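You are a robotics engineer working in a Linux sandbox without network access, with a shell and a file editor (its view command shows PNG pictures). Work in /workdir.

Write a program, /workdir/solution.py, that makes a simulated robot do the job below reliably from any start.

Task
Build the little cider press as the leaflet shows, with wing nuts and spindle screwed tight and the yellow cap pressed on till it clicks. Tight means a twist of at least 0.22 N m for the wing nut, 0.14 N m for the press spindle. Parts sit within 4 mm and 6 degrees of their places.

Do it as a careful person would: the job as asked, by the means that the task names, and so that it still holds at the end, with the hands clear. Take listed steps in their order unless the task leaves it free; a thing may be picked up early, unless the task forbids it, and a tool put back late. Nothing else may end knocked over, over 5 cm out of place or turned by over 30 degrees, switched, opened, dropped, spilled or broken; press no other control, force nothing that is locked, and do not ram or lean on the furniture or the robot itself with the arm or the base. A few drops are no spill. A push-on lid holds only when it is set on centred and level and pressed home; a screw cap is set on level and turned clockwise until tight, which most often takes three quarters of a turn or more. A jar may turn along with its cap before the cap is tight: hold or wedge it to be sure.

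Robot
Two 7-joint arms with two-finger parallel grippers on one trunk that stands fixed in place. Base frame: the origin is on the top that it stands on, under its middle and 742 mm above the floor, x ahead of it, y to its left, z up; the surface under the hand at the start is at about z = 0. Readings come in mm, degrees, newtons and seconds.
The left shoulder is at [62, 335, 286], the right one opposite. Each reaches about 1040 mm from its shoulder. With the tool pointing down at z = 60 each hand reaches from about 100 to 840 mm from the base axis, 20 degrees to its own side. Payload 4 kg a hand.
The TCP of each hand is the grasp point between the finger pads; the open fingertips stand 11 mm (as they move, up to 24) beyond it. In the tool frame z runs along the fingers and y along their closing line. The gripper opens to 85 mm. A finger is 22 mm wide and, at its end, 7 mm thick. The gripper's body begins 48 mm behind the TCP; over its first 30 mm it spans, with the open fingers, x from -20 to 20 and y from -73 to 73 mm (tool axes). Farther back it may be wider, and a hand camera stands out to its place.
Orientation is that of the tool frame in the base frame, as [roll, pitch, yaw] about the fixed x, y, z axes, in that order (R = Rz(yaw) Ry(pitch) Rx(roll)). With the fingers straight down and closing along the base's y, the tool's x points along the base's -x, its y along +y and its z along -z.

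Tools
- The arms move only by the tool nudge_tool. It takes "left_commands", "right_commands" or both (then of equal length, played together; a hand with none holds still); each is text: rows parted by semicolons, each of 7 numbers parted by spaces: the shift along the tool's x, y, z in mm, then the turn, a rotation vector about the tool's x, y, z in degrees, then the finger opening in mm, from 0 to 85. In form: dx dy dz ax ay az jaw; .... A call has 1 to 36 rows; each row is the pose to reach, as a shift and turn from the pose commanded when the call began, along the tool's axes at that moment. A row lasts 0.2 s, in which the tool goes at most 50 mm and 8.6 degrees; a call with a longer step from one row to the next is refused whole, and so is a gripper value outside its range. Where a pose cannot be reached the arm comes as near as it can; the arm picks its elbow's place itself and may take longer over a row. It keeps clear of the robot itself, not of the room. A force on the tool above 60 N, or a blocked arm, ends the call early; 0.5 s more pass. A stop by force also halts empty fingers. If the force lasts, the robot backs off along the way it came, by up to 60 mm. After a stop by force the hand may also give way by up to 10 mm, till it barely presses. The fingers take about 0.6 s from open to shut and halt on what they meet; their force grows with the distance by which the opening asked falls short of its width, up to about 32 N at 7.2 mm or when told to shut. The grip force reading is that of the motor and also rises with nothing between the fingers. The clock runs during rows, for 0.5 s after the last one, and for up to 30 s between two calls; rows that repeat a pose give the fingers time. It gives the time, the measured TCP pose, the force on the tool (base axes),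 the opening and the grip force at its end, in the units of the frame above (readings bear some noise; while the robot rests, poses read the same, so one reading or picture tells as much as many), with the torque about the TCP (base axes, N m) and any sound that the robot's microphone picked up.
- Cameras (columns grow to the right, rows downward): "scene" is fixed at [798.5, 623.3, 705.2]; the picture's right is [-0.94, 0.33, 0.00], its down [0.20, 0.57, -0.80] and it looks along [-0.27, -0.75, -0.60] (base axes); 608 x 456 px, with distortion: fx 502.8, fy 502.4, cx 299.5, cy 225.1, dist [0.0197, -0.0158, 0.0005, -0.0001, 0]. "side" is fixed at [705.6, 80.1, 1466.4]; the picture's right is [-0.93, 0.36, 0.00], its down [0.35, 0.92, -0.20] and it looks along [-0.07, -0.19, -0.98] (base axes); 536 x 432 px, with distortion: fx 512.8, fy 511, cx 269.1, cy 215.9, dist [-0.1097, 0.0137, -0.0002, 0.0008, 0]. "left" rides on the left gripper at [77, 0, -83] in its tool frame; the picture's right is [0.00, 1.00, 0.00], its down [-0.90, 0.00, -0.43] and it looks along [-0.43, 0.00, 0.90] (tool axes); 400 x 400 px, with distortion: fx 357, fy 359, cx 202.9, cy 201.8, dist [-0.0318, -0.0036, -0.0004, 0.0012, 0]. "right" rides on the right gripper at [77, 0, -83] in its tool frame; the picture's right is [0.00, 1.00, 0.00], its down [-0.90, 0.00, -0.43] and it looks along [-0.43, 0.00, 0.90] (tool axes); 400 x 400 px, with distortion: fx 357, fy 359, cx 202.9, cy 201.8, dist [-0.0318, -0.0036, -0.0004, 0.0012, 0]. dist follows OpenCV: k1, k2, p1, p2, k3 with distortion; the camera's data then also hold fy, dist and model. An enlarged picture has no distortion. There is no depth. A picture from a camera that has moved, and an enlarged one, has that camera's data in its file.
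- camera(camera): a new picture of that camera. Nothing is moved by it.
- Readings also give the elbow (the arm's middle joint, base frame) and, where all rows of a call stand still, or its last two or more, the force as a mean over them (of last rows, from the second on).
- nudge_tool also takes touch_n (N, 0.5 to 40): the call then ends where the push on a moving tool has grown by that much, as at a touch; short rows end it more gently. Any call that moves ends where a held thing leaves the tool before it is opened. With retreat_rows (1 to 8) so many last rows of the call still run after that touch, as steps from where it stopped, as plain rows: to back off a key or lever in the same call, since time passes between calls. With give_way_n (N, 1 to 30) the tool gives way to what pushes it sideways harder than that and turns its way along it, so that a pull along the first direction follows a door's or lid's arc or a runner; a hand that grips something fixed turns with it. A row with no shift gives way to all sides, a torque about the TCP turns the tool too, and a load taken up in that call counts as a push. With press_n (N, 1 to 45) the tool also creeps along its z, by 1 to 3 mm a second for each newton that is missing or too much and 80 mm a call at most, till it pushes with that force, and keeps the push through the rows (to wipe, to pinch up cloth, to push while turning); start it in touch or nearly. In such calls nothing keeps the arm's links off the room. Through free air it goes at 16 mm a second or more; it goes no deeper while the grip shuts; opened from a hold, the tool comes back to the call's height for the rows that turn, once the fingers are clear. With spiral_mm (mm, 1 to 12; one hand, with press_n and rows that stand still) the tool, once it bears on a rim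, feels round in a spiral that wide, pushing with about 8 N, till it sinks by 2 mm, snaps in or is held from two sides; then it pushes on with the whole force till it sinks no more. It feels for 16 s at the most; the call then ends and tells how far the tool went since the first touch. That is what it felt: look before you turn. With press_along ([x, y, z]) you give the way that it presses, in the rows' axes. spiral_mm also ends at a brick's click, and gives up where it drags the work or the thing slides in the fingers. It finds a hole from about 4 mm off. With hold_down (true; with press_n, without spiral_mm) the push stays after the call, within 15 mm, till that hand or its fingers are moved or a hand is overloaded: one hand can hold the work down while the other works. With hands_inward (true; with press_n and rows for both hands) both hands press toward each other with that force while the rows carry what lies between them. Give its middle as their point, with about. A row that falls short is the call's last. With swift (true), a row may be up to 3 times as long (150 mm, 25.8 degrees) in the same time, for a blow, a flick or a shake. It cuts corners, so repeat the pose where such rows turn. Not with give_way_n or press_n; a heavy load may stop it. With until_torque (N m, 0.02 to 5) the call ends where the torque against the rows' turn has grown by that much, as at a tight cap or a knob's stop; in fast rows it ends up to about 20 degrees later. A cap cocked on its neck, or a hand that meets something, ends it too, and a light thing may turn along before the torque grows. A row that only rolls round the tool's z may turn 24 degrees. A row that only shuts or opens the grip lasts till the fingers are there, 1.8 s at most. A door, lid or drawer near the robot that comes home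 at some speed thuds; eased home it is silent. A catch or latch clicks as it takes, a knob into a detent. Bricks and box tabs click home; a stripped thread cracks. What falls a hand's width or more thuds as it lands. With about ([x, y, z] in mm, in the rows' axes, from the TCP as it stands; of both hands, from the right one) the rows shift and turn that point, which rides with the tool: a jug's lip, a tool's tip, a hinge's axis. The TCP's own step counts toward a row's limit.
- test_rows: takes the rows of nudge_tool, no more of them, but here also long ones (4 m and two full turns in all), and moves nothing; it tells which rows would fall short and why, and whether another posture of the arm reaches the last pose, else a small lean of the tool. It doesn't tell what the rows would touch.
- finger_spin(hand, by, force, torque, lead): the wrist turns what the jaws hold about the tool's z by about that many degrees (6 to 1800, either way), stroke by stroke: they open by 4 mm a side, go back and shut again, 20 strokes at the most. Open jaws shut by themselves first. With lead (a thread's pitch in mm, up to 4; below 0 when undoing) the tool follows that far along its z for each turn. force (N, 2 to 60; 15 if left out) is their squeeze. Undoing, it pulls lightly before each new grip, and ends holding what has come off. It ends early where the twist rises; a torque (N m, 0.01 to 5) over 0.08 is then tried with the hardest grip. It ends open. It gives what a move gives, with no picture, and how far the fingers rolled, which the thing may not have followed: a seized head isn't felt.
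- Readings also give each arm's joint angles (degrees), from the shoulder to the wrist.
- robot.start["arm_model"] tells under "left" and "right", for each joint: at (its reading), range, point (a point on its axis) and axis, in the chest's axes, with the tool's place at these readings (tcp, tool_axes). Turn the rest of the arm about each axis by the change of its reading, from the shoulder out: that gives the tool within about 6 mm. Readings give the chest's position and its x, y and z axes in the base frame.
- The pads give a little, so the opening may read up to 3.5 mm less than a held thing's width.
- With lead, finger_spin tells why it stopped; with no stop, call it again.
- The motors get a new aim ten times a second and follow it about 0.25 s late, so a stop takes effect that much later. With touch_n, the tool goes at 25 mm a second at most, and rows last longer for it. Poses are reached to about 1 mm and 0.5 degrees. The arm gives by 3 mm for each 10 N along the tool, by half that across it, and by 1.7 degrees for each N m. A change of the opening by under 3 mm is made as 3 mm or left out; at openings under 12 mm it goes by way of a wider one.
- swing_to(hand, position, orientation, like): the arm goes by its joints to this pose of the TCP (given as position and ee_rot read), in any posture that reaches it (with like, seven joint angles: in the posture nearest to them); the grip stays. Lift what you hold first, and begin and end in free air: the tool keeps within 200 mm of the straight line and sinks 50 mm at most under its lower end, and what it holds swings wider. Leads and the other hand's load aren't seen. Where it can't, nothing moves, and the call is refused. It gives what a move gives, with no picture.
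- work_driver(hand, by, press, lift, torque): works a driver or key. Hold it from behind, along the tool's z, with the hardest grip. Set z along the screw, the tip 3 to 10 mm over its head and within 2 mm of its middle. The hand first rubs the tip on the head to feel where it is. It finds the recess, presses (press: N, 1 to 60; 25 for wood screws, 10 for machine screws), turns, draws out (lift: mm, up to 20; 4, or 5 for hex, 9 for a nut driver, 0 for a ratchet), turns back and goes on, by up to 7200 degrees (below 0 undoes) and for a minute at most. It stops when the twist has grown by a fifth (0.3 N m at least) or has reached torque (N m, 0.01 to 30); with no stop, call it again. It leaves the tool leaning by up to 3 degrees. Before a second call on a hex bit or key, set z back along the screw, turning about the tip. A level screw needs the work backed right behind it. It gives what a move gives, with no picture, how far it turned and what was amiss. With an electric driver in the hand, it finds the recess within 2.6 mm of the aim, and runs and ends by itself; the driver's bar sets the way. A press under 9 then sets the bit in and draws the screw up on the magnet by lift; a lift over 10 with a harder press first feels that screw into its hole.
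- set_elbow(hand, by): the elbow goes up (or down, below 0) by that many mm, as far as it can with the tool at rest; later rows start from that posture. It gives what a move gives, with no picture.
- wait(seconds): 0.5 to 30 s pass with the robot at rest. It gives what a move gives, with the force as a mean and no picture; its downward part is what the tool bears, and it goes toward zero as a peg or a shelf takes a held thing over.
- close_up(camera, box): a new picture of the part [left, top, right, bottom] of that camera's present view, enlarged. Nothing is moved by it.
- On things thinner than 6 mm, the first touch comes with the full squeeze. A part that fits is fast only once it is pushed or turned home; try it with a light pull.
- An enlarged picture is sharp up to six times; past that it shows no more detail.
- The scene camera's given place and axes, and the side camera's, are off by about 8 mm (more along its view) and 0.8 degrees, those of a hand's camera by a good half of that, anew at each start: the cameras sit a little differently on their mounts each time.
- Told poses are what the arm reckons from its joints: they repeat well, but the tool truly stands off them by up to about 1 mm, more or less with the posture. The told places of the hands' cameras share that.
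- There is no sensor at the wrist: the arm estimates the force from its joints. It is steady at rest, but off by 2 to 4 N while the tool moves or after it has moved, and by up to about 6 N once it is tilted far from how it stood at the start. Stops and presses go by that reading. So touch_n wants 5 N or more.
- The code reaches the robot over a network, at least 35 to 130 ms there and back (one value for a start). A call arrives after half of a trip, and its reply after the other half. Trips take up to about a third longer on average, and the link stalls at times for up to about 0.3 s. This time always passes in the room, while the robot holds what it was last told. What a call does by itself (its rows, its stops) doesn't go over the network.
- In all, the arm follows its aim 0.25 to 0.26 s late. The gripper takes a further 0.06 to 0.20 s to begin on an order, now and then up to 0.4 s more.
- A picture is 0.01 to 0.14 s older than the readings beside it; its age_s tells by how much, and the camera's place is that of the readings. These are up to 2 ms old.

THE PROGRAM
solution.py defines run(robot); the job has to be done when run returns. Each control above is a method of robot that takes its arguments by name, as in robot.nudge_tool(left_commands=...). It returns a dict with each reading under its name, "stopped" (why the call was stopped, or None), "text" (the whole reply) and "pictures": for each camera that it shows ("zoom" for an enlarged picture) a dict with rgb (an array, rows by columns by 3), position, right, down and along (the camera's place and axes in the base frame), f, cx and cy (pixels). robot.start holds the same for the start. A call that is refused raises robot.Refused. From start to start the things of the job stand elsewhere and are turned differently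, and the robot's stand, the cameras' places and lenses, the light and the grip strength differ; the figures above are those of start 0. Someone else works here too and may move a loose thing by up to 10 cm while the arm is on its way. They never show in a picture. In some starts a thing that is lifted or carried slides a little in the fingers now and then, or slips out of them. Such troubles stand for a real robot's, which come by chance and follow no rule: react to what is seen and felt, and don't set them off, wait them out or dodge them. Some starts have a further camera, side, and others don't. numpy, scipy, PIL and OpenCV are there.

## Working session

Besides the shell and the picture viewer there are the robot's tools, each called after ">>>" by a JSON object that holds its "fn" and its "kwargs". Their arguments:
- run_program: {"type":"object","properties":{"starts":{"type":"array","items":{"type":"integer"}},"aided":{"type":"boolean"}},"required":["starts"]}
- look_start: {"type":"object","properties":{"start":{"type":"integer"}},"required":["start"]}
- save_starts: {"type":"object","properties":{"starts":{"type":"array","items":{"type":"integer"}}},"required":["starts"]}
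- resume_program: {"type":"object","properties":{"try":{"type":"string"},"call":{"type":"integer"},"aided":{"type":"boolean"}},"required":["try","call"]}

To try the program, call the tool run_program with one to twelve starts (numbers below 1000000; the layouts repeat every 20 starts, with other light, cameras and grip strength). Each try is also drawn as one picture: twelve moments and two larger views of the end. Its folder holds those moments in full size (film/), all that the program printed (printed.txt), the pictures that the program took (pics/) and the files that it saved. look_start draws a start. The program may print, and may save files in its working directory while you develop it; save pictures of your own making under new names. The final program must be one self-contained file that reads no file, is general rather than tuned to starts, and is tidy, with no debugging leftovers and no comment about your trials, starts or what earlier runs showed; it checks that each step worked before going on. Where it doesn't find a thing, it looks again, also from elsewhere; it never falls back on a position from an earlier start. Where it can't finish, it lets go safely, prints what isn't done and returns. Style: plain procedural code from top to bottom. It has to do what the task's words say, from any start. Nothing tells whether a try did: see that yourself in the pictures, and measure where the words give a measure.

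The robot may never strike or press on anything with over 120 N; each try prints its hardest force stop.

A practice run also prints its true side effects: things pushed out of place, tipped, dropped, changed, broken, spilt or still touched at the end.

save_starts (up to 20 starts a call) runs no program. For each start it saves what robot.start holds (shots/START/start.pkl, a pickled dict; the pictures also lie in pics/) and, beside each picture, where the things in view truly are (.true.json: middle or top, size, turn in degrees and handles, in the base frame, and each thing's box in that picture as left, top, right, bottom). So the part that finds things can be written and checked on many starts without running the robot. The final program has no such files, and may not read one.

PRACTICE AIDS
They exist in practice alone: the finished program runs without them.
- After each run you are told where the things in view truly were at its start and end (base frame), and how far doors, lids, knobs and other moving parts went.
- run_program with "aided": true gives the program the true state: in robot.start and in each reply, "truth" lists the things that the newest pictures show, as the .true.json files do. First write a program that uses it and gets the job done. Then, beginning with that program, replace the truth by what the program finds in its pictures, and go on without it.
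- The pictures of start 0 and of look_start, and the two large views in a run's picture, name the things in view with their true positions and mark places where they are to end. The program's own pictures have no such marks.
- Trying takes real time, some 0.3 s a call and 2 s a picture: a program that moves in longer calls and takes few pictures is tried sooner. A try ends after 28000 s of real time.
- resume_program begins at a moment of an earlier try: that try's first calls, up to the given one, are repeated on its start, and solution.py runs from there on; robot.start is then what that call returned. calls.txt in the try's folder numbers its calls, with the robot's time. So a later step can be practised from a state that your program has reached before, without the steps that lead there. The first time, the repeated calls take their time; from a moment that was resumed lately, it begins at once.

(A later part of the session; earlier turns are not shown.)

```bash
cd /workdir && cat src/10_head.py src/20_shapes.py
```

```text
"""Builds the little cider press in the leaflet's order.

Poses are 4 x 4 matrices in the base frame, in mm. Parts are found by matching the edges of their
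shapes in the hand cameras' pictures; those cameras are first calibrated on the press's own floor.
The press's frame has x through the posts and y pointing away from the robot.
"""
import contextlib
import functools
import itertools

import cv2
import numpy as np
from scipy.optimize import least_squares
from scipy.spatial import ConvexHull
from scipy.spatial.distance import cdist
from scipy.spatial.transform import Rotation

inv = np.linalg.inv
norm = np.linalg.norm

HANDS = ("left", "right")
SHOULDER = {"left": np.array([62.0, 335.0, 286.0]), "right": np.array([62.0, -335.0, 286.0])}
PARK = {"left": (440.0, 490.0, 335.0), "right": (440.0, -490.0, 335.0)}
UPPER_ARM, FOREARM, HAND_LENGTH, REACH, STEEPEST_LEAN = 421.0, 314.0, 310.0, 722.0, 57.0
BARRED = 1000
MOST_SEARCHES = 36

# Heights above the table, and radii about the press's axis.
BOARD, FLOOR, SHOULDERS, BEAM_TOP, POST_TOP, LEAFLET_TOP = 12.0, 58.0, 170.0, 190.0, 204.0, 285.0
STAVE_RADIUS, POST_RADIUS, HOOP_RADIUS = 60.0, 108.0, 65.0

# The parts in the leaflet's order: how many there are, the height of the underside when it is home, how far
# above that the part first meets the press (mouth), and how far down it must be before it is let go (rest).
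PARTS = {name: dict(zip(("count", "home", "mouth", "rest"), values)) for name, values in {
    "stave": (10, 38, 20, 16),
    "hoop": (1, 123.3, 20, 15),
    "plate": (1, FLOOR, 89, 4),
    "block": (1, 72, 44, 4),
    "beam": (1, SHOULDERS, 34, 4),
    "nut": (2, BEAM_TOP, 14, 11.5),
    "spindle": (1, 134.5, 55.5, 14),
    "handle": (1, 206, 24, 4),
    "cap": (1, 220.2, 10, 6),
}.items()}

# Where the fingers can pinch a part, the best way first: the yaw across the pinch, the width, the opening to come
# with, the fingertips' height, and the faces that the pads meet (half their length, 0 if round; bottom; top).
PINCHES = {name: [dict(zip(("yaw", "width", "opening", "hold", "length", "low", "high"), way)) for way in ways] for name, ways in {
    "stave": [(90, 30, 46, 93, 4, 3, 102), (0, 12, 28, 93, 13, 3, 102)],
    "hoop": [(0, 15, 40, 11, 8, 0, 23)],
    "plate": [(0, 16, 44, 36, 0, 14, 54)],
    "block": [(0, 40, 64, 34, 34, 0, 53), (90, 68, 84, 34, 20, 0, 53)],
    "beam": [(0, 34, 60, 3, 128, 0, 20)],
    "nut": [(0, 20, 44, 2.5, 1, 0, 12), (90, 43, 60, 9, 1.5, 10, 21), (69, 42, 58, 1, 2, 13, 22), (111, 42, 58, 1, 2, 13, 22)],
    "spindle": [(0, 32, 58, 59.5, 0, 55.5, 71.5)],
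    "handle": [(0, 24, 50, 2.5, 16, 0, 14)],
    "cap": [(0, 22, 48, 2, 0, 0, 14)],
}.items()}
REVERSIBLE = ("stave", "beam", "handle")

# The tilts and spins at which the small parts come to rest. On its side, a nut leans on one of its wings.
RESTS = {"nut": ((0, 0), (90, 0), (90, 35), (90, 69), (90, 111), (90, 145), (180, 0)), "cap": ((0, 0), (90, 0), (180, 0))}

# For screwing: the thread's lead; the twist in N m that ends the fast strokes; when it is tight, as counts of last
# readings with their mean; and the width, opening and fingertips' height of the pinch while it is loose and once it
# is seated. The pads may slip on the spindle's round head, so it is tightened by its square.
THREADS = {
    "nut": {"lead": 1.5, "alarm": 0.35, "limits": ((1, 0.7), (2, 0.48)), "loose": (20, 62, 2.5), "seated": (20, 62, 2.5)},
    "spindle": {"lead": 1.75, "alarm": 0.28, "limits": ((1, 0.65), (2, 0.42), (5, 0.3)), "loose": (32, 46, 59.5), "seated": (12, 34, 74.5)},
}

state = {}


class Failure(Exception):
    """A step cannot be done."""


class Trouble(Failure):
    """A step did not work, and may be tried again."""


# ---------------------------------------------------------------- poses

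def pose(x=0.0, y=0.0, z=0.0, yaw=0.0, pitch=0.0, roll=0.0):
    angles = np.radians([yaw, pitch, roll])
    (cy, cp, cr), (sy, sp, sr) = np.cos(angles), np.sin(angles)
    return np.array([[cy * cp, cy * sp * sr - sy * cr, cy * sp * cr + sy * sr, x],
                     [sy * cp, sy * sp * sr + cy * cr, sy * sp * cr - cy * sr, y],
                     [-sp, cp * sr, cp * cr, z],
                     [0, 0, 0, 1]])


def twist(six):
    """The pose given by a shift and a rotation vector in degrees."""
    matrix = np.eye(4)
    matrix[:3, :3] = cv2.Rodrigues(np.radians(six[3:]))[0]
    matrix[:3, 3] = six[:3]
    return matrix


def six_of(matrix):
    return np.r_[matrix[:3, 3], Rotation.from_matrix(matrix[:3, :3]).as_rotvec(degrees=True)]


def angle_between(a, b):
    return np.degrees(np.arccos(np.clip(a @ b / (norm(a) * norm(b) + 1e-9), -1, 1)))


def yaw_of(matrix):
    return np.degrees(np.arctan2(-matrix[0, 1], matrix[1, 1]))


def tilt_of(matrix):
    return np.degrees(np.arccos(np.clip(matrix[2, 2], -1, 1)))


def wrapped(angle, period=360.0):
    return (angle + period / 2) % period - period / 2


def moved(matrix, points):
    return points @ matrix[:3, :3].T + matrix[:3, 3]


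def raised(matrix, height):
    return pose(z=height) @ matrix


def gap(a, b):
    """The level distance between two poses."""
    return norm(a[:2, 3] - b[:2, 3])


def downward(x, y, z, yaw):
    """A tool pose with the fingers straight down and the camera on the side that yaw points to."""
    return pose(x, y, z, yaw, roll=180)


def heading(tool):
    return wrapped(yaw_of(tool) + 180)
# ---------------------------------------------------------------- shapes
# A shape has convex solids, and marks: edges drawn on faces that look up. Its origin is the middle
# of its underside. An edge point is a row of its place, its direction and its two faces' normals.
# A list of things holds pairs of shape and pose.

def line(a, b, spacing=3.0):
    a, b = np.array(a, float), np.array(b, float)
    count = max(1, round(norm(b - a) / spacing))
    return np.array([[*a + (b - a) * (k + 0.5) / count, *(b - a) / norm(b - a), 0, 0, 1, 0, 0, 0] for k in range(count)])


def outline(corners, spacing=3.0):
    return np.vstack([line(a, b, spacing) for a, b in zip(corners, np.roll(corners, -1, axis=0))])


def circle(radius, z, x=0.0, sides=None, start=0.0):
    sides = sides or int(np.clip(2 * radius, 24, 72))
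    angles = np.radians(start + 360 * np.arange(sides) / sides)
    radius = radius * (1 + 3.3 / sides ** 2) if sides > 12 else radius
    return np.c_[x + radius * np.cos(angles), radius * np.sin(angles), np.full(sides, z)]


def oblong(length, width, z, x=0.0, y=0.0):
    return np.array([[x + a * length / 2, y + b * width / 2, z] for a, b in ((1, 1), (-1, 1), (-1, -1), (1, -1))])


def solid(corners, spacing=3.0):
    corners = np.array(corners, float)
    hull = ConvexHull(corners)
    rows = []
    for face, neighbours in enumerate(hull.neighbors):
        for k, other in enumerate(neighbours):
            first, second = hull.equations[[face, other], :3]
            if other > face and first @ second < 0.99999:
                a, b = corners[np.delete(hull.simplices[face], k)]
                rows += [[*row[:6], *first, *second] for row in line(a, b, spacing)]
    return {"planes": np.unique(hull.equations.round(5), axis=0), "edges": np.array(rows), "corners": corners}


def box(length, width, low, high, x=0.0, y=0.0, spacing=3.0):
    return solid(np.r_[oblong(length, width, low, x, y), oblong(length, width, high, x, y)], spacing)


def turned(*profile, x=0.0, spacing=3.0, sides=None):
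    """A round solid from pairs of radius and height."""
    sides = sides or int(np.clip(2 * profile[0][0], 24, 72))
    return solid(np.vstack([circle(radius, z, x, sides) for radius, z in profile]), spacing)


def shape(solids, marks=(), period=0):
    """period is the turn after which it looks the same, 0 for a round thing."""
    edges = np.vstack([*marks] + [part["edges"] for part in solids])
    points = np.vstack([edges[:, :3]] + [part["corners"] for part in solids])
    middle = (points.min(axis=0) + points.max(axis=0)) / 2
    points = points[np.unique(np.floor(points / 2.5), axis=0, return_index=True)[1]]
    return {"solids": solids, "edges": edges, "points": points, "period": period,
            "height": 2 * middle[2], "middle": middle, "radius": norm(points - middle, axis=1).max()}


def wing(side):
    return solid([[side * x, y, z] for x, z in ((9, 3.2), (19.5, 8.2), (21.8, 20.7), (16, 22.7), (9, 11.7)) for y in (-1.7, 1.7)], 2)


def decagon(apothem):
    return outline(circle(apothem / np.cos(np.pi / 10), FLOOR - 0.3, sides=10, start=18), 8)


STRIPES = [outline(oblong(80, 2.45, FLOOR, y=15 * k), 8) for k in range(-2, 3)]
SHAPES = {
    "stripes": shape([], STRIPES, 180),
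    "sockets": shape([], STRIPES + [decagon(53.5), decagon(70), outline(circle(88.5, 51), 8)], 180),
    "base": shape([box(268, 196, BOARD, 27, spacing=8), turned((88, 27), (88, 51), spacing=12, sides=24),
                   turned((72, 51), (72, FLOOR), spacing=12, sides=20)]
                  + [turned(*profile, x=x, spacing=6, sides=12) for x in (-POST_RADIUS, POST_RADIUS)
                     for profile in (((8, 27), (8, SHOULDERS)), ((5, SHOULDERS), (5, POST_TOP)))]),
    "table": shape([box(3000, 3000, -50, 0, spacing=3000), box(860, 320, -50, BOARD, y=50, spacing=3000)]),
    "leaflet's space": shape([solid(np.r_[oblong(640, 300, 0, y=-280), oblong(640, 215, 285, y=-322)], 40)],
                             [line((-320, -130 - 0.3 * z, z), (320, -130 - 0.3 * z, z), 30) for z in range(45, 286, 60)]
                             + [line((-320, y, 285), (320, y, 285), 40) for y in range(-415, -215, 40)]),
    "leaflet": shape([], [outline(np.array([[210, 0, 2], [-210, 0, 2], [-210, -143, 265], [210, -143, 265]]), 8)]),
    "leaflet's wall": shape([solid([[x, y, z] for x in (-212, 212) for y, z in ((2, 0), (-143, 270), (-160, 0))], 15)],
                            [line((-212, -0.53 * z, z), (212, -0.53 * z, z), 25) for z in range(30, 270, 40)]),
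    "stave": shape([solid(np.vstack([oblong(29.4, width, z) for width, z in ((8, 0), (12, 2), (12, 103), (8, 105))]), 4)],
                   period=180),
    "stave's stand": shape([box(44, 46, 0, 15, spacing=8)]),
    "hoop": shape([turned((75, 0), (71.5, 23), spacing=6)], [outline(circle(57.8, 23), 6)]),
    "hoop's wall": shape([solid(moved(pose(yaw=yaw), np.r_[oblong(14, 34, 0, 65), oblong(14, 34, 23, 65)]), 9)
                          for yaw in range(0, 360, 30)]),
    "plate": shape([turned((52, 0), (52, 14), spacing=5), turned((8, 14), (8, 54), (5, 58))]),
    "block": shape([box(68, 40, 0, 53.5, spacing=5), turned((15, 53.5), (15, 55.5))], period=180),
    "beam": shape([box(256, 34, 0, 20, spacing=6)],
                  [outline(circle(r, 20, x)) for r, x in ((5.35, -POST_RADIUS), (6.75, 0), (5.35, POST_RADIUS))], 180),
    "nut": shape([turned((10, 0), (10, 12)), wing(1), wing(-1)], [outline(circle(5.3, 12))], 180),
    "spindle": shape([turned((6, 0), (6, 55.5)), turned((15.9, 55.5), (15.9, 71.5)), box(11.8, 11.8, 71.5, 85.7, spacing=2),
                      turned((4, 85.7), (4, 94.2), (2.8, 95.4))], period=90),
    "spindle's stand": shape([turned((18, 0), (18, 40), spacing=8)]),
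    "handle": shape([box(31.4, 23.4, 0, 14, spacing=2.5), box(58, 13, 3, 11, 45, spacing=6), box(58, 13, 3, 11, -45, spacing=6)],
                    [outline(oblong(13.4, 13.4, 14), 2.5)], 180),
    "cap": shape([turned((11, 0), (11, 14), (6.3, 17.3), (3, 18))]),
}


def body_of(name):
    """The shape that a part has as an obstacle."""
    return SHAPES.get(name + "'s wall", SHAPES[name])


def middle_of(name, place):
    return moved(place, SHAPES[name]["middle"])


def upended(name, place):
    return place @ pose(z=SHAPES[name]["height"], roll=180)


def lowest(name, place):
    return moved(place, SHAPES[name]["points"])[:, 2].min()


def fingertips(width):
    """How far the fingertips stand beyond the TCP at this opening."""
    return -32.6 + np.sqrt(57.0 ** 2 - (width / 2 - 5.6) ** 2)


def finger_shape(width):
    """What the fingers and their links may hide from the camera, in the tool frame."""
    tip, solids = fingertips(width), []
    for side in (-1, 1):
        solids.append(box(24, 10, tip - 40, tip + 1, y=side * (width / 2 + 4.2), spacing=99))
        solids.append(solid(np.r_[oblong(28, 16, tip - 20, y=side * (width / 2 + 8)),
                                  oblong(44, 80, tip - 50, y=side * (width / 2 + 38)),
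                                  oblong(44, 80, tip - 90, y=side * (width / 2 + 38))], 99))
    return shape(solids)


@functools.cache
def hand_shape(width, opening):
    """The room that the hand, its camera and the wrist take while the fingers go from a width to an opening."""
    tip, travel_each = fingertips(width), (opening - width) / 2 - 2
    middle, knuckle = width / 2 + 2 + travel_each / 2, max(30, opening / 2 + 12)
    solids = [solid(np.r_[oblong(40, 2 * knuckle + 40, -48), oblong(40, 146, -78)], 9),
              box(168, 90, -200, -75, 16, spacing=15), turned((52, -370), (52, -200), spacing=25, sides=12)]
    for side in (-1, 1):
        solids.append(box(22, 7.5 + travel_each, tip - 20, tip, y=side * (middle + 3.75), spacing=4))
        solids.append(solid(np.r_[oblong(22, 14 + travel_each, tip - 20, y=side * (middle + 7)),
                                  oblong(40, 40, -48, y=side * knuckle)], 9))
    return shape(solids)


def lowest_of_hand(tool, width=12):
    return moved(tool, hand_shape(width, 85)["points"])[:, 2].min()


def distance_from(thing, points):
    """About the least distance of points in its own frame from a thing; below 0 if one lies inside."""
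    points = points[norm(points - thing["middle"], axis=1) < thing["radius"] + 15]
    return min((points @ part["planes"][:, :3].T + part["planes"][:, 3]).max(axis=1).min(initial=15) for part in thing["solids"])


def clearance(thing, place, things):
    """About the least distance between a thing and others, up to 15 mm."""
    least = 15.0
    for other, at in things:
        relative = inv(at) @ place
        if norm(moved(relative, thing["middle"]) - other["middle"]) < thing["radius"] + other["radius"] + 15:
            least = min(least, distance_from(other, moved(relative, thing["points"])),
                        distance_from(thing, moved(inv(relative), other["points"])))
    return least


def hidden(points, eye, things):
    """Which points the things hide from the eye."""
    result = np.zeros(len(points), bool)
    rays = (points - eye) / norm(points - eye, axis=1, keepdims=True)
    for thing, place in things:
        centre = moved(place, thing["middle"]) - eye
        near = ~result & (centre @ centre - (rays @ centre) ** 2 < thing["radius"] ** 2)
        local, source = moved(inv(place), points[near]), moved(inv(place), eye)
        for part in thing["solids"] if near.any() else ():
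            normals, offsets = part["planes"][:, :3], part["planes"][:, 3] + 0.3
            start, end = local @ normals.T + offsets, normals @ source + offsets
            cross = start / (start - end + 1e-9)
            enter = np.where(start > 0, np.where(end > 0, 2, cross), 0).max(axis=1)
            leave = np.where((end > 0) & (start <= 0), cross, 1).min(axis=1)
            result[near] |= enter < leave
    return result


def is_sharp(edges):
    return np.sum(edges[:, 6:9] * edges[:, 9:], axis=1) < 0.9


def visible_edges(thing, place, view, others=()):
    """The edge points of a thing, in its own frame, that show in the view."""
    edges = thing["edges"]
    to_eye = moved(inv(place), view["pose"][:3, 3]) - edges[:, :3]
    first, second = (np.sum(edges[:, k:k + 3] * to_eye, axis=1) > 0 for k in (6, 9))
    edges = edges[(first != second) | (first & is_sharp(edges))]
    points = moved(place, edges[:, :3])
    shown = in_picture(view, project(view, points))
    edges, points = edges[shown], points[shown]
    return edges[~hidden(points, view["pose"][:3, 3], [(thing, place), *view["fingers"], *others])]


def top_edges(thing, place):
    """Two sets of the edge points that show from above, running across each other, with their directions' angles."""
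    edges, up = thing["edges"], place[2, :3]
    first, second = edges[:, 6:9] @ up, edges[:, 9:] @ up
    shown = np.where(is_sharp(edges), np.maximum(first, second) > 0.5, (first > 0) != (second > 0))
    edges = edges[shown & (np.abs(edges[:, 3:6] @ up) < (0.8 if thing["solids"] else 0.9))]
    edges = edges[~hidden(edges[:, :3] + 0.5 * up, 1e5 * up, [(thing, np.eye(4))])]
    along = edges[:, 3:6] @ place[:2, :3].T
    angles = np.arctan2(along[:, 1], along[:, 0])
    lengthwise = np.cos(2 * angles - np.angle(np.exp(2j * angles).sum())) > 0
    rows = np.c_[moved(place, edges[:, :3]), np.degrees(angles)]
    return [group[np.linspace(0, len(group) - 1, min(len(group), 32)).astype(int)] for group in (rows[lengthwise], rows[~lengthwise])]
```

```bash
cd /workdir && cat src/30_vision.py
```

```text
# ---------------------------------------------------------------- pictures

def project(view, points):
    local = (points - view["pose"][:3, 3]) @ view["pose"][:3, :3]
    return view["f"] * local[..., :2] / np.maximum(local[..., 2:], 1) + view["centre"]


def in_picture(view, pixels):
    return np.all((pixels > 3) & (pixels < np.array(view["image"].shape[1::-1]) - 4), axis=-1)


def sample(image, pixels):
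    pixels = pixels.astype(np.float32)
    return cv2.remap(image, pixels[..., 0], pixels[..., 1], cv2.INTER_LINEAR, borderMode=cv2.BORDER_REPLICATE)


def make_view(picture):
    camera = np.eye(4)
    camera[:3, :3] = Rotation.from_matrix(np.array([picture["right"], picture["down"], picture["along"]]).T).as_matrix()
    camera[:3, 3] = picture["position"]
    image = 60 * np.log(cv2.GaussianBlur(picture["rgb"].astype(np.float32), (0, 0), 0.8) + 40)
    return {"pose": camera, "f": picture["f"], "centre": np.array([picture["cx"], picture["cy"]]),
            "rgb": picture["rgb"], "image": image, "fingers": [], "slant": 1.1}


def edge_field(image, blur):
    """Two channels per pixel, the cosine and sine of twice the edge's normal angle; 0 where there is no edge."""
    gx, gy = (cv2.Sobel(image, -1, dx, 1 - dx, scale=0.125) for dx in (1, 0))
    energy = np.sum(gx * gx + gy * gy, axis=2)
    field = np.dstack([np.sum(gx * gx - gy * gy, axis=2), np.sum(2 * gx * gy, axis=2)])
    nearby = cv2.GaussianBlur(energy, (0, 0), 2.5)
    return cv2.GaussianBlur(field / (0.5 * energy + 0.5 * nearby + 3.0)[..., None], (0, 0), blur)


def picture_edges(view, place, edges):
    """Pixels and unit normals of edge points; place may be a stack of poses."""
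    turn = np.swapaxes(place[..., :3, :3], -1, -2)
    points = edges[:, :3] @ turn + place[..., None, :3, 3]
    pixels = project(view, points)
    along = project(view, points + 0.1 * edges[:, 3:6] @ turn) - pixels
    return pixels, along[..., ::-1] * [-1, 1] / (norm(along, axis=-1, keepdims=True) + 1e-9)


def agreement(view, places, edges, blur=0.8):
    """How well edges lie on the picture's edges at each of the places: near 1 if they do, near 0 if not."""
    if len(edges) == 0:
        return np.zeros((len(places), 1))
    if ("field", blur) not in view:
        view["field", blur] = edge_field(view["image"], blur)
    pixels, normals = picture_edges(view, places, edges)
    field, nx, ny = sample(view["field", blur], pixels), normals[..., 0], normals[..., 1]
    return (field[..., 0] * (nx * nx - ny * ny) + field[..., 1] * 2 * nx * ny) * in_picture(view, pixels)


def match_quality(views, thing, place, others=()):
    """How well the views show a thing at a place, weighted to the direction in which they show it worst."""
    merit, weight = 0.0, 1e-6
    for view in views:
        edges = visible_edges(thing, place, view, others)
        values, normals = agreement(view, place[None], edges)[0], picture_edges(view, place, edges)[1]
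        if len(edges):
            shares = (normals @ circle(1, 0, sides=12)[:6, :2].T) ** 2
            merit += 0.4 * values.sum() + 0.6 * len(edges) * np.min(values @ shares / (shares.sum(axis=0) + 1))
        weight += max(len(edges), 0.4 * len(visible_edges(thing, place, view)) if others else 0)
    return merit / max(weight, 25)


def mottling(views, thing, place, others):
    """How much the colour varies inside a thing's outline."""
    points = moved(place, thing["middle"] + np.vstack([(thing["points"] - thing["middle"]) * share for share in (0.2, 0.6)]))
    spreads = []
    for view in views:
        pixels = project(view, points)
        pixels = pixels[in_picture(view, pixels) & ~hidden(points, view["pose"][:3, 3], view["fingers"] + others)]
        if len(pixels) > 10:
            colours = sample(view["image"], pixels[None])[0]
            spreads.append(norm(colours - np.median(colours, axis=0), axis=1).mean())
    return np.median(spreads or [0])


def edge_matches(view, thing, place, reach, others=()):
    """For each visible edge point, the nearest strong picture edge within reach mm."""
    edges = visible_edges(thing, place, view, others)
    if len(edges) == 0:
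        return np.zeros((0, 3)), np.zeros((0, 2)), np.zeros((0, 2)), np.zeros(0)
    pixels, normals = picture_edges(view, place, edges)
    scale = view["f"] / norm(moved(place, edges[:, :3]) - view["pose"][:3, 3], axis=1)
    span = max(2.0, reach * scale.mean())
    steps = np.arange(-np.ceil(span) - 1, np.ceil(span) + 1.01, 0.5)
    grid = pixels[:, None] + normals[:, None] * steps[:, None]
    profile = np.mean([sample(view["image"], grid + k * (normals[:, ::-1] * [1, -1])[:, None]) for k in range(-2, 3)], axis=0)
    slope = norm(profile[:, 2:] - profile[:, :-2], axis=2)
    before, here, after, steps = slope[:, :-2], slope[:, 1:-1], slope[:, 2:], steps[2:-2]
    merit = np.sqrt(here) * (here >= np.maximum(before, after)) * np.exp(-(steps / span) ** 2)
    best = np.arange(len(edges)), merit.argmax(axis=1)
    offset = steps[best[1]] + 0.25 * (after[best] - before[best]) / (2 * here[best] - before[best] - after[best] + 1e-6)
    good = (merit[best] > 0) & (here[best] > 1.0)
    weight = np.minimum(here[best] / 4, 1) / scale
    return edges[good, :3], (pixels + normals * offset[:, None])[good], normals[good], weight[good]


def misfit(view, place, matches):
    """About the distances in mm between edge points and the picture edges matched to them."""
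    points, pixels, normals, weight = matches
    return np.sum((project(view, moved(place, points)) - pixels) * normals, axis=1) * weight


def fit(views, thing, place, freedom, reaches=(2.5, 1.5, 1.0, 0.7), others=(), pivot=None):
    """Refines a pose. freedom is how far it may be off along and about the axes of the pivot, a pose that by default
    is level and at the thing's middle. A solid thing may also look a little larger or smaller than its shape."""
    pivot = pose(*moved(place, thing["middle"])) if pivot is None else pivot
    rest, change = inv(pivot) @ place, np.zeros(7)

    def placed(values, swell=0.012 * bool(thing["solids"])):
        size = np.diag([1 + swell * values[6]] * 3 + [1])
        size[:3, 3] = -swell * values[6] * thing["middle"]
        return pivot @ twist(values[:6] * freedom) @ rest @ size

    for reach in reaches:
        matches = [edge_matches(view, thing, placed(change), reach, others) for view in views]
        for _ in range(4):
            errors = np.array([np.concatenate([misfit(view, trial, found) for view, found in zip(views, matches)])
                               for trial in map(placed, change + np.r_[np.zeros((1, 7)), 0.001 * np.eye(7)])])
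            slopes = (errors[1:] - errors[0]) / 0.001
            weights = 1 / (1 + (errors[0] / (0.25 * reach)) ** 2) / 0.6 ** 2
            change -= np.linalg.solve(slopes * weights @ slopes.T + np.eye(7), slopes * weights @ errors[0] + change)
    return placed(change, 0), match_quality(views, thing, placed(change), others)


def best_fit(views, thing, starts, freedom, **options):
    return max((fit(views, thing, start, freedom, **options) for start in starts), key=lambda found: found[1], default=(None, 0))


def hidden_cells(grid, eye, things):
    coarse = grid[1::3, 1::3]
    behind = hidden(coarse.reshape(-1, 3), eye, things).reshape(coarse.shape[:2])
    return cv2.resize(behind.astype(np.uint8), grid.shape[1::-1], interpolation=cv2.INTER_NEAREST_EXACT) > 0


def level_field(views, grid, others):
    """How clearly the views show an edge at each point of a level grid, for 12 directions; up to about 200."""
    total, count = np.zeros(grid.shape[:2] + (2,), np.float32), np.full(grid.shape[:2], 0.4, np.float32)
    for view in views:
        pixels, eye = project(view, grid), view["pose"][:3, 3]
        shown = in_picture(view, pixels) & (norm(grid[..., :2] - eye[:2], axis=2) < view["slant"] * (eye[2] - grid[..., 2]))
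        if shown.any():
            cell = norm(grid[0, 1] - grid[0, 0]) * view["f"] / norm(grid[shown].mean(axis=0) - eye)
            shown &= ~hidden_cells(grid, eye, view["fingers"])
            image = cv2.GaussianBlur(view["image"], (0, 0), 0.4 * cell) if cell > 1.5 else view["image"]
            total += edge_field(sample(image, pixels), 0.7) * (shown & ~hidden_cells(grid, eye, others))[..., None]
            count += shown
    return np.moveaxis(total @ circle(-200, 0, sides=12)[:, :2].T.astype(np.float32), 2, 0) / count


def sweep(views, thing, turns, area, spans, step, rise=0.0, most=1, others=(), apart=None):
    """The poses at which a thing's outlines from above show best. turns lists pairs of a pose about the area's
    origin and yaws to add to it; each is tried within the spans along the area's x and y, and up to rise higher."""
    layer = step * (2 if rise else 1)
    outlines = [top_edges(thing, base) for base, _ in turns]
    points = np.vstack([group for groups in outlines for group in groups])
    margin, low = int(norm(points[:, :2], axis=1).max() / step) + 2, points[:, 2].min()
    levels, rows, columns = int(rise / layer) + 1, 2 * int(spans[1] / step) + 1, 2 * int(spans[0] / step) + 1
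    xs, ys = (step * (np.arange(cells + 2 * margin) - cells // 2 - margin) for cells in (columns, rows))
    needed = np.unique(np.unique(np.round((points[:, 2] - low) / layer)).astype(int)[:, None] + np.arange(levels))
    volume = np.zeros((needed[-1] + 1, 12, len(ys), len(xs)), np.int16)
    for k in needed:
        volume[k] = level_field(views, moved(area, np.dstack(np.broadcast_arrays(xs[None], ys[:, None], low + k * layer))), others)
    best, choice, tried = np.full((levels, rows, columns), -999, np.float32), np.zeros((levels, rows, columns), int), []
    for (base, yaws), groups in zip(turns, outlines):
        for yaw in yaws if all(map(len, groups)) else ():
            means = []
            for group in groups:
                cells = np.c_[moved(pose(yaw=yaw), group[:, :3])[:, :2] / step + margin, (group[:, 2] - low) / layer,
                              (group[:, 3] + yaw) / 15]
                total = np.zeros(best.shape, np.int16)
                for column, row, k, direction in np.round(cells).astype(int).tolist():
                    total += volume[k:k + levels, direction % 12, row:row + rows, column:column + columns]
                means.append(total / np.float32(len(group) + 2))
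            score = 3 * np.minimum(*means) + means[0] + means[1]
            choice[score > best] = len(tried)
            np.maximum(best, score, out=best)
            tried.append(pose(yaw=yaw) @ base)
    found = []
    for _ in range(most if tried else 0):
        level, row, column = np.unravel_index(best.argmax(), best.shape)
        found.append(area @ pose(xs[column + margin], ys[row + margin], level * layer) @ tried[choice[level, row, column]])
        cv2.circle(best[level], (int(column), int(row)), int(min(apart or max(9, thing["radius"] / 4), spans[0] / 3) / step), -999, -1)
    return found


def angle_step(reach, step):
    return np.clip(np.degrees(1.5 * step / reach), 1, 15)


def upright_turns(thing, z, step):
    return [(pose(z=z), np.arange(0, thing["period"] or 1, angle_step(np.abs(thing["points"][:, :2]).max(), step)))]


def resting_turns(name, heights):
    """The ways in which a small part can rest on something flat at these heights."""
    bases = [pose(pitch=tilt) @ pose(yaw=spin) for tilt, spin in RESTS[name]]
    return [(raised(base, z - lowest(name, base)), np.arange(0, 360 if abs(base[2, 2]) < 0.5 else SHAPES[name]["period"] or 1, 6))
            for base in bases for z in heights]


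def any_turns(name, z, step):
    """All the ways in which a part may be turned, with its lowest point at height z."""
    thing, turns = SHAPES[name], []
    on_end = pose(pitch=90 * (name in ("beam", "handle"))) @ pose(*-thing["middle"])
    girth = np.abs(moved(on_end, thing["points"])[:, :2]).max()
    spins = np.linspace(0, thing["period"], 2 * int(thing["period"] / angle_step(girth, step) / 3) or 1, endpoint=False)
    pitch = 90 / round(90 / max(2.5, angle_step(thing["radius"], step)))
    for tilt in np.arange(0, 90.1 if name in REVERSIBLE else 180.1, pitch):
        yaws = np.linspace(0, 360, int(360 * np.sin(np.radians(tilt)) / pitch) + 1, endpoint=False)
        for spin in spins:
            base = pose(pitch=tilt) @ pose(yaw=spin) @ on_end
            turns.append((raised(base, z - lowest(name, base)), yaws))
    return turns
```

```bash
cd /workdir && cat src/40_motion.py
```

```text
# ---------------------------------------------------------------- what is known

def note(reply):
    """Keeps the readings of a reply."""
    state["sounds"] += str(reply.get("heard", ""))
    for hand in HANDS:
        if hand + "_position" in reply:
            roll, pitch, yaw = reply[hand + "_ee_rot"]
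            state[hand].update(pose=pose(*reply[hand + "_position"], yaw, pitch, roll), width=reply[hand + "_width"],
                               force=np.array(reply.get(hand + "_mean force", reply[hand + "_contact_force"])),
                               torque=np.array(reply[hand + "_ft_torque"]), joints=reply[hand + "_joint angles"])
    return reply


def begin(robot):
    """built and shunned are in the press's frame, which each arm reckons a little differently.
    found holds the loose parts' places, and trail the point where a part that went astray was last."""
    state.clear()
    state.update(robot=robot, sounds="", built=[], shunned=[], found={name: [] for name in PARTS}, stands=[], trail=None,
                 searches=0, left={}, right={})
    note(robot.start)
    for hand in HANDS:
        arm, lens = state[hand], make_view(robot.start["pictures"][hand])
        mount = inv(arm["pose"]) @ lens["pose"]
        arm.update({"aim": arm["pose"], "jaw": 85, "load": None, "lens": lens, "mount": mount, "told mount": mount})


def standing(hand):
    """The press as far as it is built."""
    return [(body_of(name), state[hand]["press"] @ place) for name, place in state["built"]]


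def fixed_things(hand):
    return standing(hand) + [(body_of(name), state[hand]["press"] @ place) for name, place in state["shunned"]]


def loose_parts():
    return [(body_of(name), place) for name, places in state["found"].items() for place in places]


def missing(name):
    """How many parts of a kind are at no known place."""
    in_work = [built for built, _ in state["built"]] + [state[hand]["load"] for hand in HANDS]
    return PARTS[name]["count"] - in_work.count(name) - len(state["found"][name])


def headway():
    """How high things may stand whose places are not known."""
    if not state["built"]:
        return LEAFLET_TOP
    return BOARD + max([25] + [SHAPES[name]["height"] for name in PARTS if missing(name)])


def points_of(things):
    return np.vstack([np.zeros((0, 3))] + [moved(place, thing["points"]) for thing, place in things])


def held_pose(hand):
    return state[hand]["pose"] @ inv(state[hand]["grip"])


def check_load(hand):
    arm, name = state[hand], state[hand]["load"]
    if name and arm["width"] < 2:
        arm["load"], state["trail"] = None, middle_of(name, held_pose(hand))
        raise Trouble(f"the {name} slipped out of the fingers")


# ---------------------------------------------------------------- what the arms can do

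def azimuth(hand, place):
    x, y = place[:2, 3] - SHOULDER[hand][:2]
    return np.degrees(np.arctan2(y, x))


def wrist_offset(hand, tool):
    return tool[:3, 3] - HAND_LENGTH * tool[:3, 2] - SHOULDER[hand]


def headroom(hand, tool):
    """How much higher than this pose the tool can go."""
    x, y, z = wrist_offset(hand, tool)
    return max(0.0, np.sqrt(max(0.0, REACH ** 2 - x * x - y * y)) - z)


def wrist_angles(hand, tool):
    """About how far the last three joints are from their middles at this pose, with the elbow up."""
    x, y, z = wrist_offset(hand, tool)
    stretch = norm([x, y, z])
    bend = np.arccos(np.clip((FOREARM ** 2 + stretch ** 2 - UPPER_ARM ** 2) / (2 * FOREARM * stretch), -1, 1))
    turn = pose(yaw=np.degrees(np.arctan2(y, x)), pitch=np.degrees(np.arccos(z / stretch) + bend)).T @ tool
    return np.degrees([np.arctan2(turn[1, 2], turn[0, 2]), np.arccos(np.clip(turn[2, 2], -1, 1)), np.arctan2(turn[2, 1], turn[2, 0])])


def wrist_turn(hand, tool):
    return wrist_angles(hand, tool)[2]


def strain(hand, tool):
    """A cost that grows with the tool's lean and towards the limits of the arm, and is BARRED beyond them."""
    offset, lean = wrist_offset(hand, tool), 180 - tilt_of(tool)
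    crossing = (offset + SHOULDER[hand])[1] * (1 if hand == "right" else -1)
    if lean > STEEPEST_LEAN or not 265 < norm(offset) < REACH or norm(offset[:2]) < 150 or offset[0] < 30 or crossing > 100 + offset[0] * 0.6:
        return BARRED
    swing, bend, turn = np.abs(wrist_angles(hand, tool))
    if swing > 120 or not 15 < bend < 110 or turn > 158:
        return BARRED
    return (2 * (lean > 4) + lean / 8 + max(0, norm(offset) - 660, 340 - norm(offset)) / 12
            + (max(0, turn - 70) + max(0, swing - 50)) / 25 + max(0, turn - 135) / 2 + max(0, crossing - 150) / 20)


def nearest_hand(place):
    return min(HANDS, key=lambda hand: strain(hand, downward(*place[:2, 3], 230, azimuth(hand, place)))
               + norm(place[:2, 3] - SHOULDER[hand][:2]) / 1000)


# ---------------------------------------------------------------- moving

def send(hand, poses, jaw=None, **options):
    """Moves the tool through the poses, and keeps track of where it is commanded to be. Gives the reply."""
    arm = state[hand]
    jaw = arm["jaw"] if jaw is None else jaw
    text = "; ".join(" ".join(f"{value:.3f}" for value in [*six_of(inv(arm["aim"]) @ step), jaw]) for step in poses)
    reply = note(state["robot"].nudge_tool(**{hand + "_commands": text}, **options))
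    aim, way = poses[-1], poses[-1][:3, 3] - arm["aim"][:3, 3]
    if reply["stopped"] and "touch_n" in options:
        aim = pose(*way * (way @ (arm["pose"] - aim)[:3, 3]) / (way @ way)) @ aim
    elif reply["stopped"] or np.abs(six_of(inv(aim) @ arm["pose"])[3:]).max() > 4:
        aim = arm["pose"]
    arm.update(aim=aim, jaw=jaw)
    check_load(hand)
    return reply


def between(start, end, step=45.0):
    """Poses along the straight way, the last of them the end."""
    change = six_of(inv(start) @ end)
    count = int(max(norm(change[:3]) / step, norm(change[3:]) / 8)) + 1
    return [start @ twist(change * (k + 1) / count) for k in range(count)]


def follow(hand, poses, jaw=None):
    """Moves through free air, where the readings of the arm at rest also tell how true the kept aim is."""
    arm = state[hand]
    while poses:
        poses = between(arm["aim"], poses[0]) + poses[1:]
        reply = send(hand, poses[:21], jaw)
        if np.abs(six_of(inv(arm["aim"]) @ arm["pose"])).max() > 1.5:
            note(state["robot"].wait(seconds=0.7))
            check_load(hand)
        error, poses = six_of(inv(arm["aim"]) @ arm["pose"]), poses[21:]
        arm["aim"] = arm["aim"] @ twist(error * (1.0 if np.abs(error).max() > 1.5 else 0.3))
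        if reply["stopped"]:
            raise Trouble(f"the {hand} hand was {reply['stopped']}")


def glide(hand, target, jaw=None, step=45.0):
    follow(hand, between(state[hand]["aim"], target, step), jaw)


def lift(hand, height):
    glide(hand, raised(state[hand]["aim"], np.clip(height, 0, headroom(hand, state[hand]["aim"]))), step=25)


def feel(hand, target, force=8):
    """Goes slowly to the target. Tells whether it got there without touching anything."""
    poses = between(state[hand]["aim"], target, 4.5)
    return not any(send(hand, poses[first:first + 36], touch_n=force)["stopped"] for first in range(0, len(poses), 36))


def set_jaw(hand, jaw):
    send(hand, [state[hand]["aim"]] * 2, jaw)


def clear_heights(hand, way):
    """For each tool pose of a way, the height at which the hand and its load pass over what may be under them."""
    arm, body = state[hand], hand_shape(12, 85)["points"][::3]
    if arm["load"]:
        body = np.r_[body, moved(inv(arm["grip"]), SHAPES[arm["load"]]["points"][::2])]
    tops, least = points_of(fixed_things(hand) + loose_parts() + state["stands"]), headway()
    tops, heights = tops[tops[:, 2] > least], []
    for tool in way:
        points = moved(tool, body)
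        under = np.where(cdist(points[:, :2], tops[:, :2]) < 32, tops[:, 2], 0).max(axis=1, initial=least)
        heights.append(tool[2, 3] + max(0.0, np.max(under + 18 - points[:, 2])))
    return np.minimum(np.maximum.accumulate(heights), np.maximum.accumulate(heights[::-1])[::-1])


def arched(hand, way):
    """The way raised to clear what is under it, as far as the arm can."""
    return [raised(tool, min(height - tool[2, 3], headroom(hand, tool))) for tool, height in zip(way, clear_heights(hand, way))]


def carrying_way(hand, way):
    """Of a way and some that bow to its sides, the one that keeps the load lowest and over the board."""
    options, side = [], np.cross((way[-1] - way[0])[:3, 3], [0, 0, 1])
    for bow in (0, -0.15, 0.15, -0.3, 0.3):
        bowed = arched(hand, [pose(*side * bow * np.sin(share)) @ tool for tool, share in zip(way, np.linspace(0, np.pi, len(way)))])
        _, outward, heights = moved(inv(state[hand]["press"]), np.array(bowed)[:, :3, 3]).T
        if bow == 0 or max(strain(hand, tool) for tool in bowed) < BARRED:
            options.append((heights.mean() + 50 * abs(bow) + 2 * max(0, np.abs(outward - 50).max() - 130), bowed))
    return min(options, key=lambda option: option[0])[1]


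def travel(hand, target, jaw=None):
    """Goes up, across above everything on the way, and down to the target; with a load it goes gently."""
    arm = state[hand]
    start, joint = arm["aim"], arm["joints"][6] * (1 if hand == "right" else -1)
    swing = wrist_turn(hand, target) - joint - wrapped(wrist_turn(hand, start) - joint) + azimuth(hand, target) - azimuth(hand, start)
    swing += wrapped(heading(target) - heading(start) - swing)
    first, last = (six_of(inv(downward(*end[:3, 3], heading(end))) @ end) for end in (start, target))
    shares = np.linspace(0, 1, int(max(gap(start, target) / (17 if arm["load"] else 30), (abs(swing) + norm(last - first)) / 7)) + 2)
    way = [downward(*(start + share * (target - start))[:3, 3], heading(start) + share * swing) @ twist(first + share * (last - first))
           for share in shares]
    poses = [start]
    for tool in (carrying_way if arm["load"] else arched)(hand, way) + [target]:
        poses += between(poses[-1], tool, 25 if arm["load"] else 45)
    follow(hand, poses[1:], jaw)
    if np.abs(six_of(inv(target) @ arm["pose"])).max() > 4:
        glide(hand, target)
    if np.abs(six_of(inv(target) @ arm["pose"])).max() > 6:
        raise Trouble(f"the {hand} hand did not get to {target[:3, 3].round()}")


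def is_parked(hand):
    return norm(state[hand]["pose"][:3, 3] - PARK[hand]) < 10


def park(hand):
    if not is_parked(hand):
        travel(hand, downward(*PARK[hand], azimuth(hand, pose(*PARK[hand]))), None if state[hand]["load"] else 85)


def use(hand):
    """Gets the other hand out of the way, and unwinds this one's arm if it nears the ends of its joints."""
    arm = state[hand]
    park(HANDS[1 - HANDS.index(hand)])
    if (max(abs(arm["joints"][k]) for k in (0, 2, 4)) > 115 or arm["joints"][1] < -25) and not arm["load"]:
        park(hand)
        lift(hand, 60)
        tool = raised(arm["aim"], 10)
        plain = [azimuth(hand, tool) * (1 if hand == "right" else -1), 15, 0, 75, 0, 90, 0]
        note(state["robot"].swing_to(hand=hand, position=tool[:3, 3].tolist(), orientation=[180, 0, heading(tool)], like=plain))
        arm["aim"] = arm["pose"]
    return hand


# ---------------------------------------------------------------- looking

def look(hand, point=None, radius=None):
    """A view from the hand's camera, enlarged to the radius about a point if one is given."""
    arm = state[hand]
    note(state["robot"].wait(seconds=0.5))
    size = arm["lens"]["rgb"].shape[0]
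    corner, side = np.zeros(2), size
    if point is not None:
        view = dict(arm["lens"], pose=arm["pose"] @ arm["mount"])
        side = int(np.clip(2 * arm["lens"]["f"] * radius / norm(point - view["pose"][:3, 3]), size / 6, size))
        corner = np.clip(project(view, point) - side / 2, 0, size - side)
    left, top = corner.astype(int).tolist()
    view = make_view(state["robot"].close_up(camera=hand, box=[left, top, left + side, top + side])["pictures"]["zoom"])
    tool = view["pose"] @ inv(arm["told mount"])
    tool[:3, 3] = arm["pose"][:3, 3]
    view.update(tool=tool, pose=tool @ arm["mount"], fingers=[(finger_shape(arm["width"]), tool)])
    return view


def viewpoint(hand, point, yaw, distance, lean=0.0):
    """The tool pose from which the camera looks at a point; a lean turns the view towards straight down."""
    tool = downward(0, 0, 0, yaw) @ pose(pitch=lean)
    camera = tool @ state[hand]["mount"]
    tool[:3, 3] = point - camera[:3, 3] - distance * camera[:3, 2]
    return tool


def look_around(hand, point, radius, count, lean=0):
    """Up to count views of what lies within the radius of a point, from sides as far apart as the arm can manage."""
    tools, views, things = [], [], fixed_things(hand) + loose_parts()
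    for turn in (-115, -80, -40, 0, 40, 80, 115):
        options = (viewpoint(hand, point, azimuth(hand, pose(*point)) + turn, max(2 * radius, 230) + farther, lean + more)
                   for farther in (0, 70, 140) for more in (0, 12, -12, 24))
        options = [tool for tool in options if strain(hand, tool) < BARRED and abs(wrist_turn(hand, tool)) < 140
                   and lowest_of_hand(tool) > headway() and clearance(hand_shape(12, 85), tool, things) > 12]
        if options:
            tools.append(min(options, key=lambda tool: hidden(point[None], (tool @ state[hand]["mount"])[:3, 3], standing(hand))[0]))
    tools.sort(key=lambda tool: wrist_turn(hand, tool) * np.sign(-wrist_turn(hand, state[hand]["aim"]) or 1))
    for k in np.unique(np.linspace(0, len(tools) - 1, count).round().astype(int)) if tools else ():
        with contextlib.suppress(Trouble):
            travel(use(hand), tools[k], 85)
            views.append(look(hand, point, radius))
    return views
```

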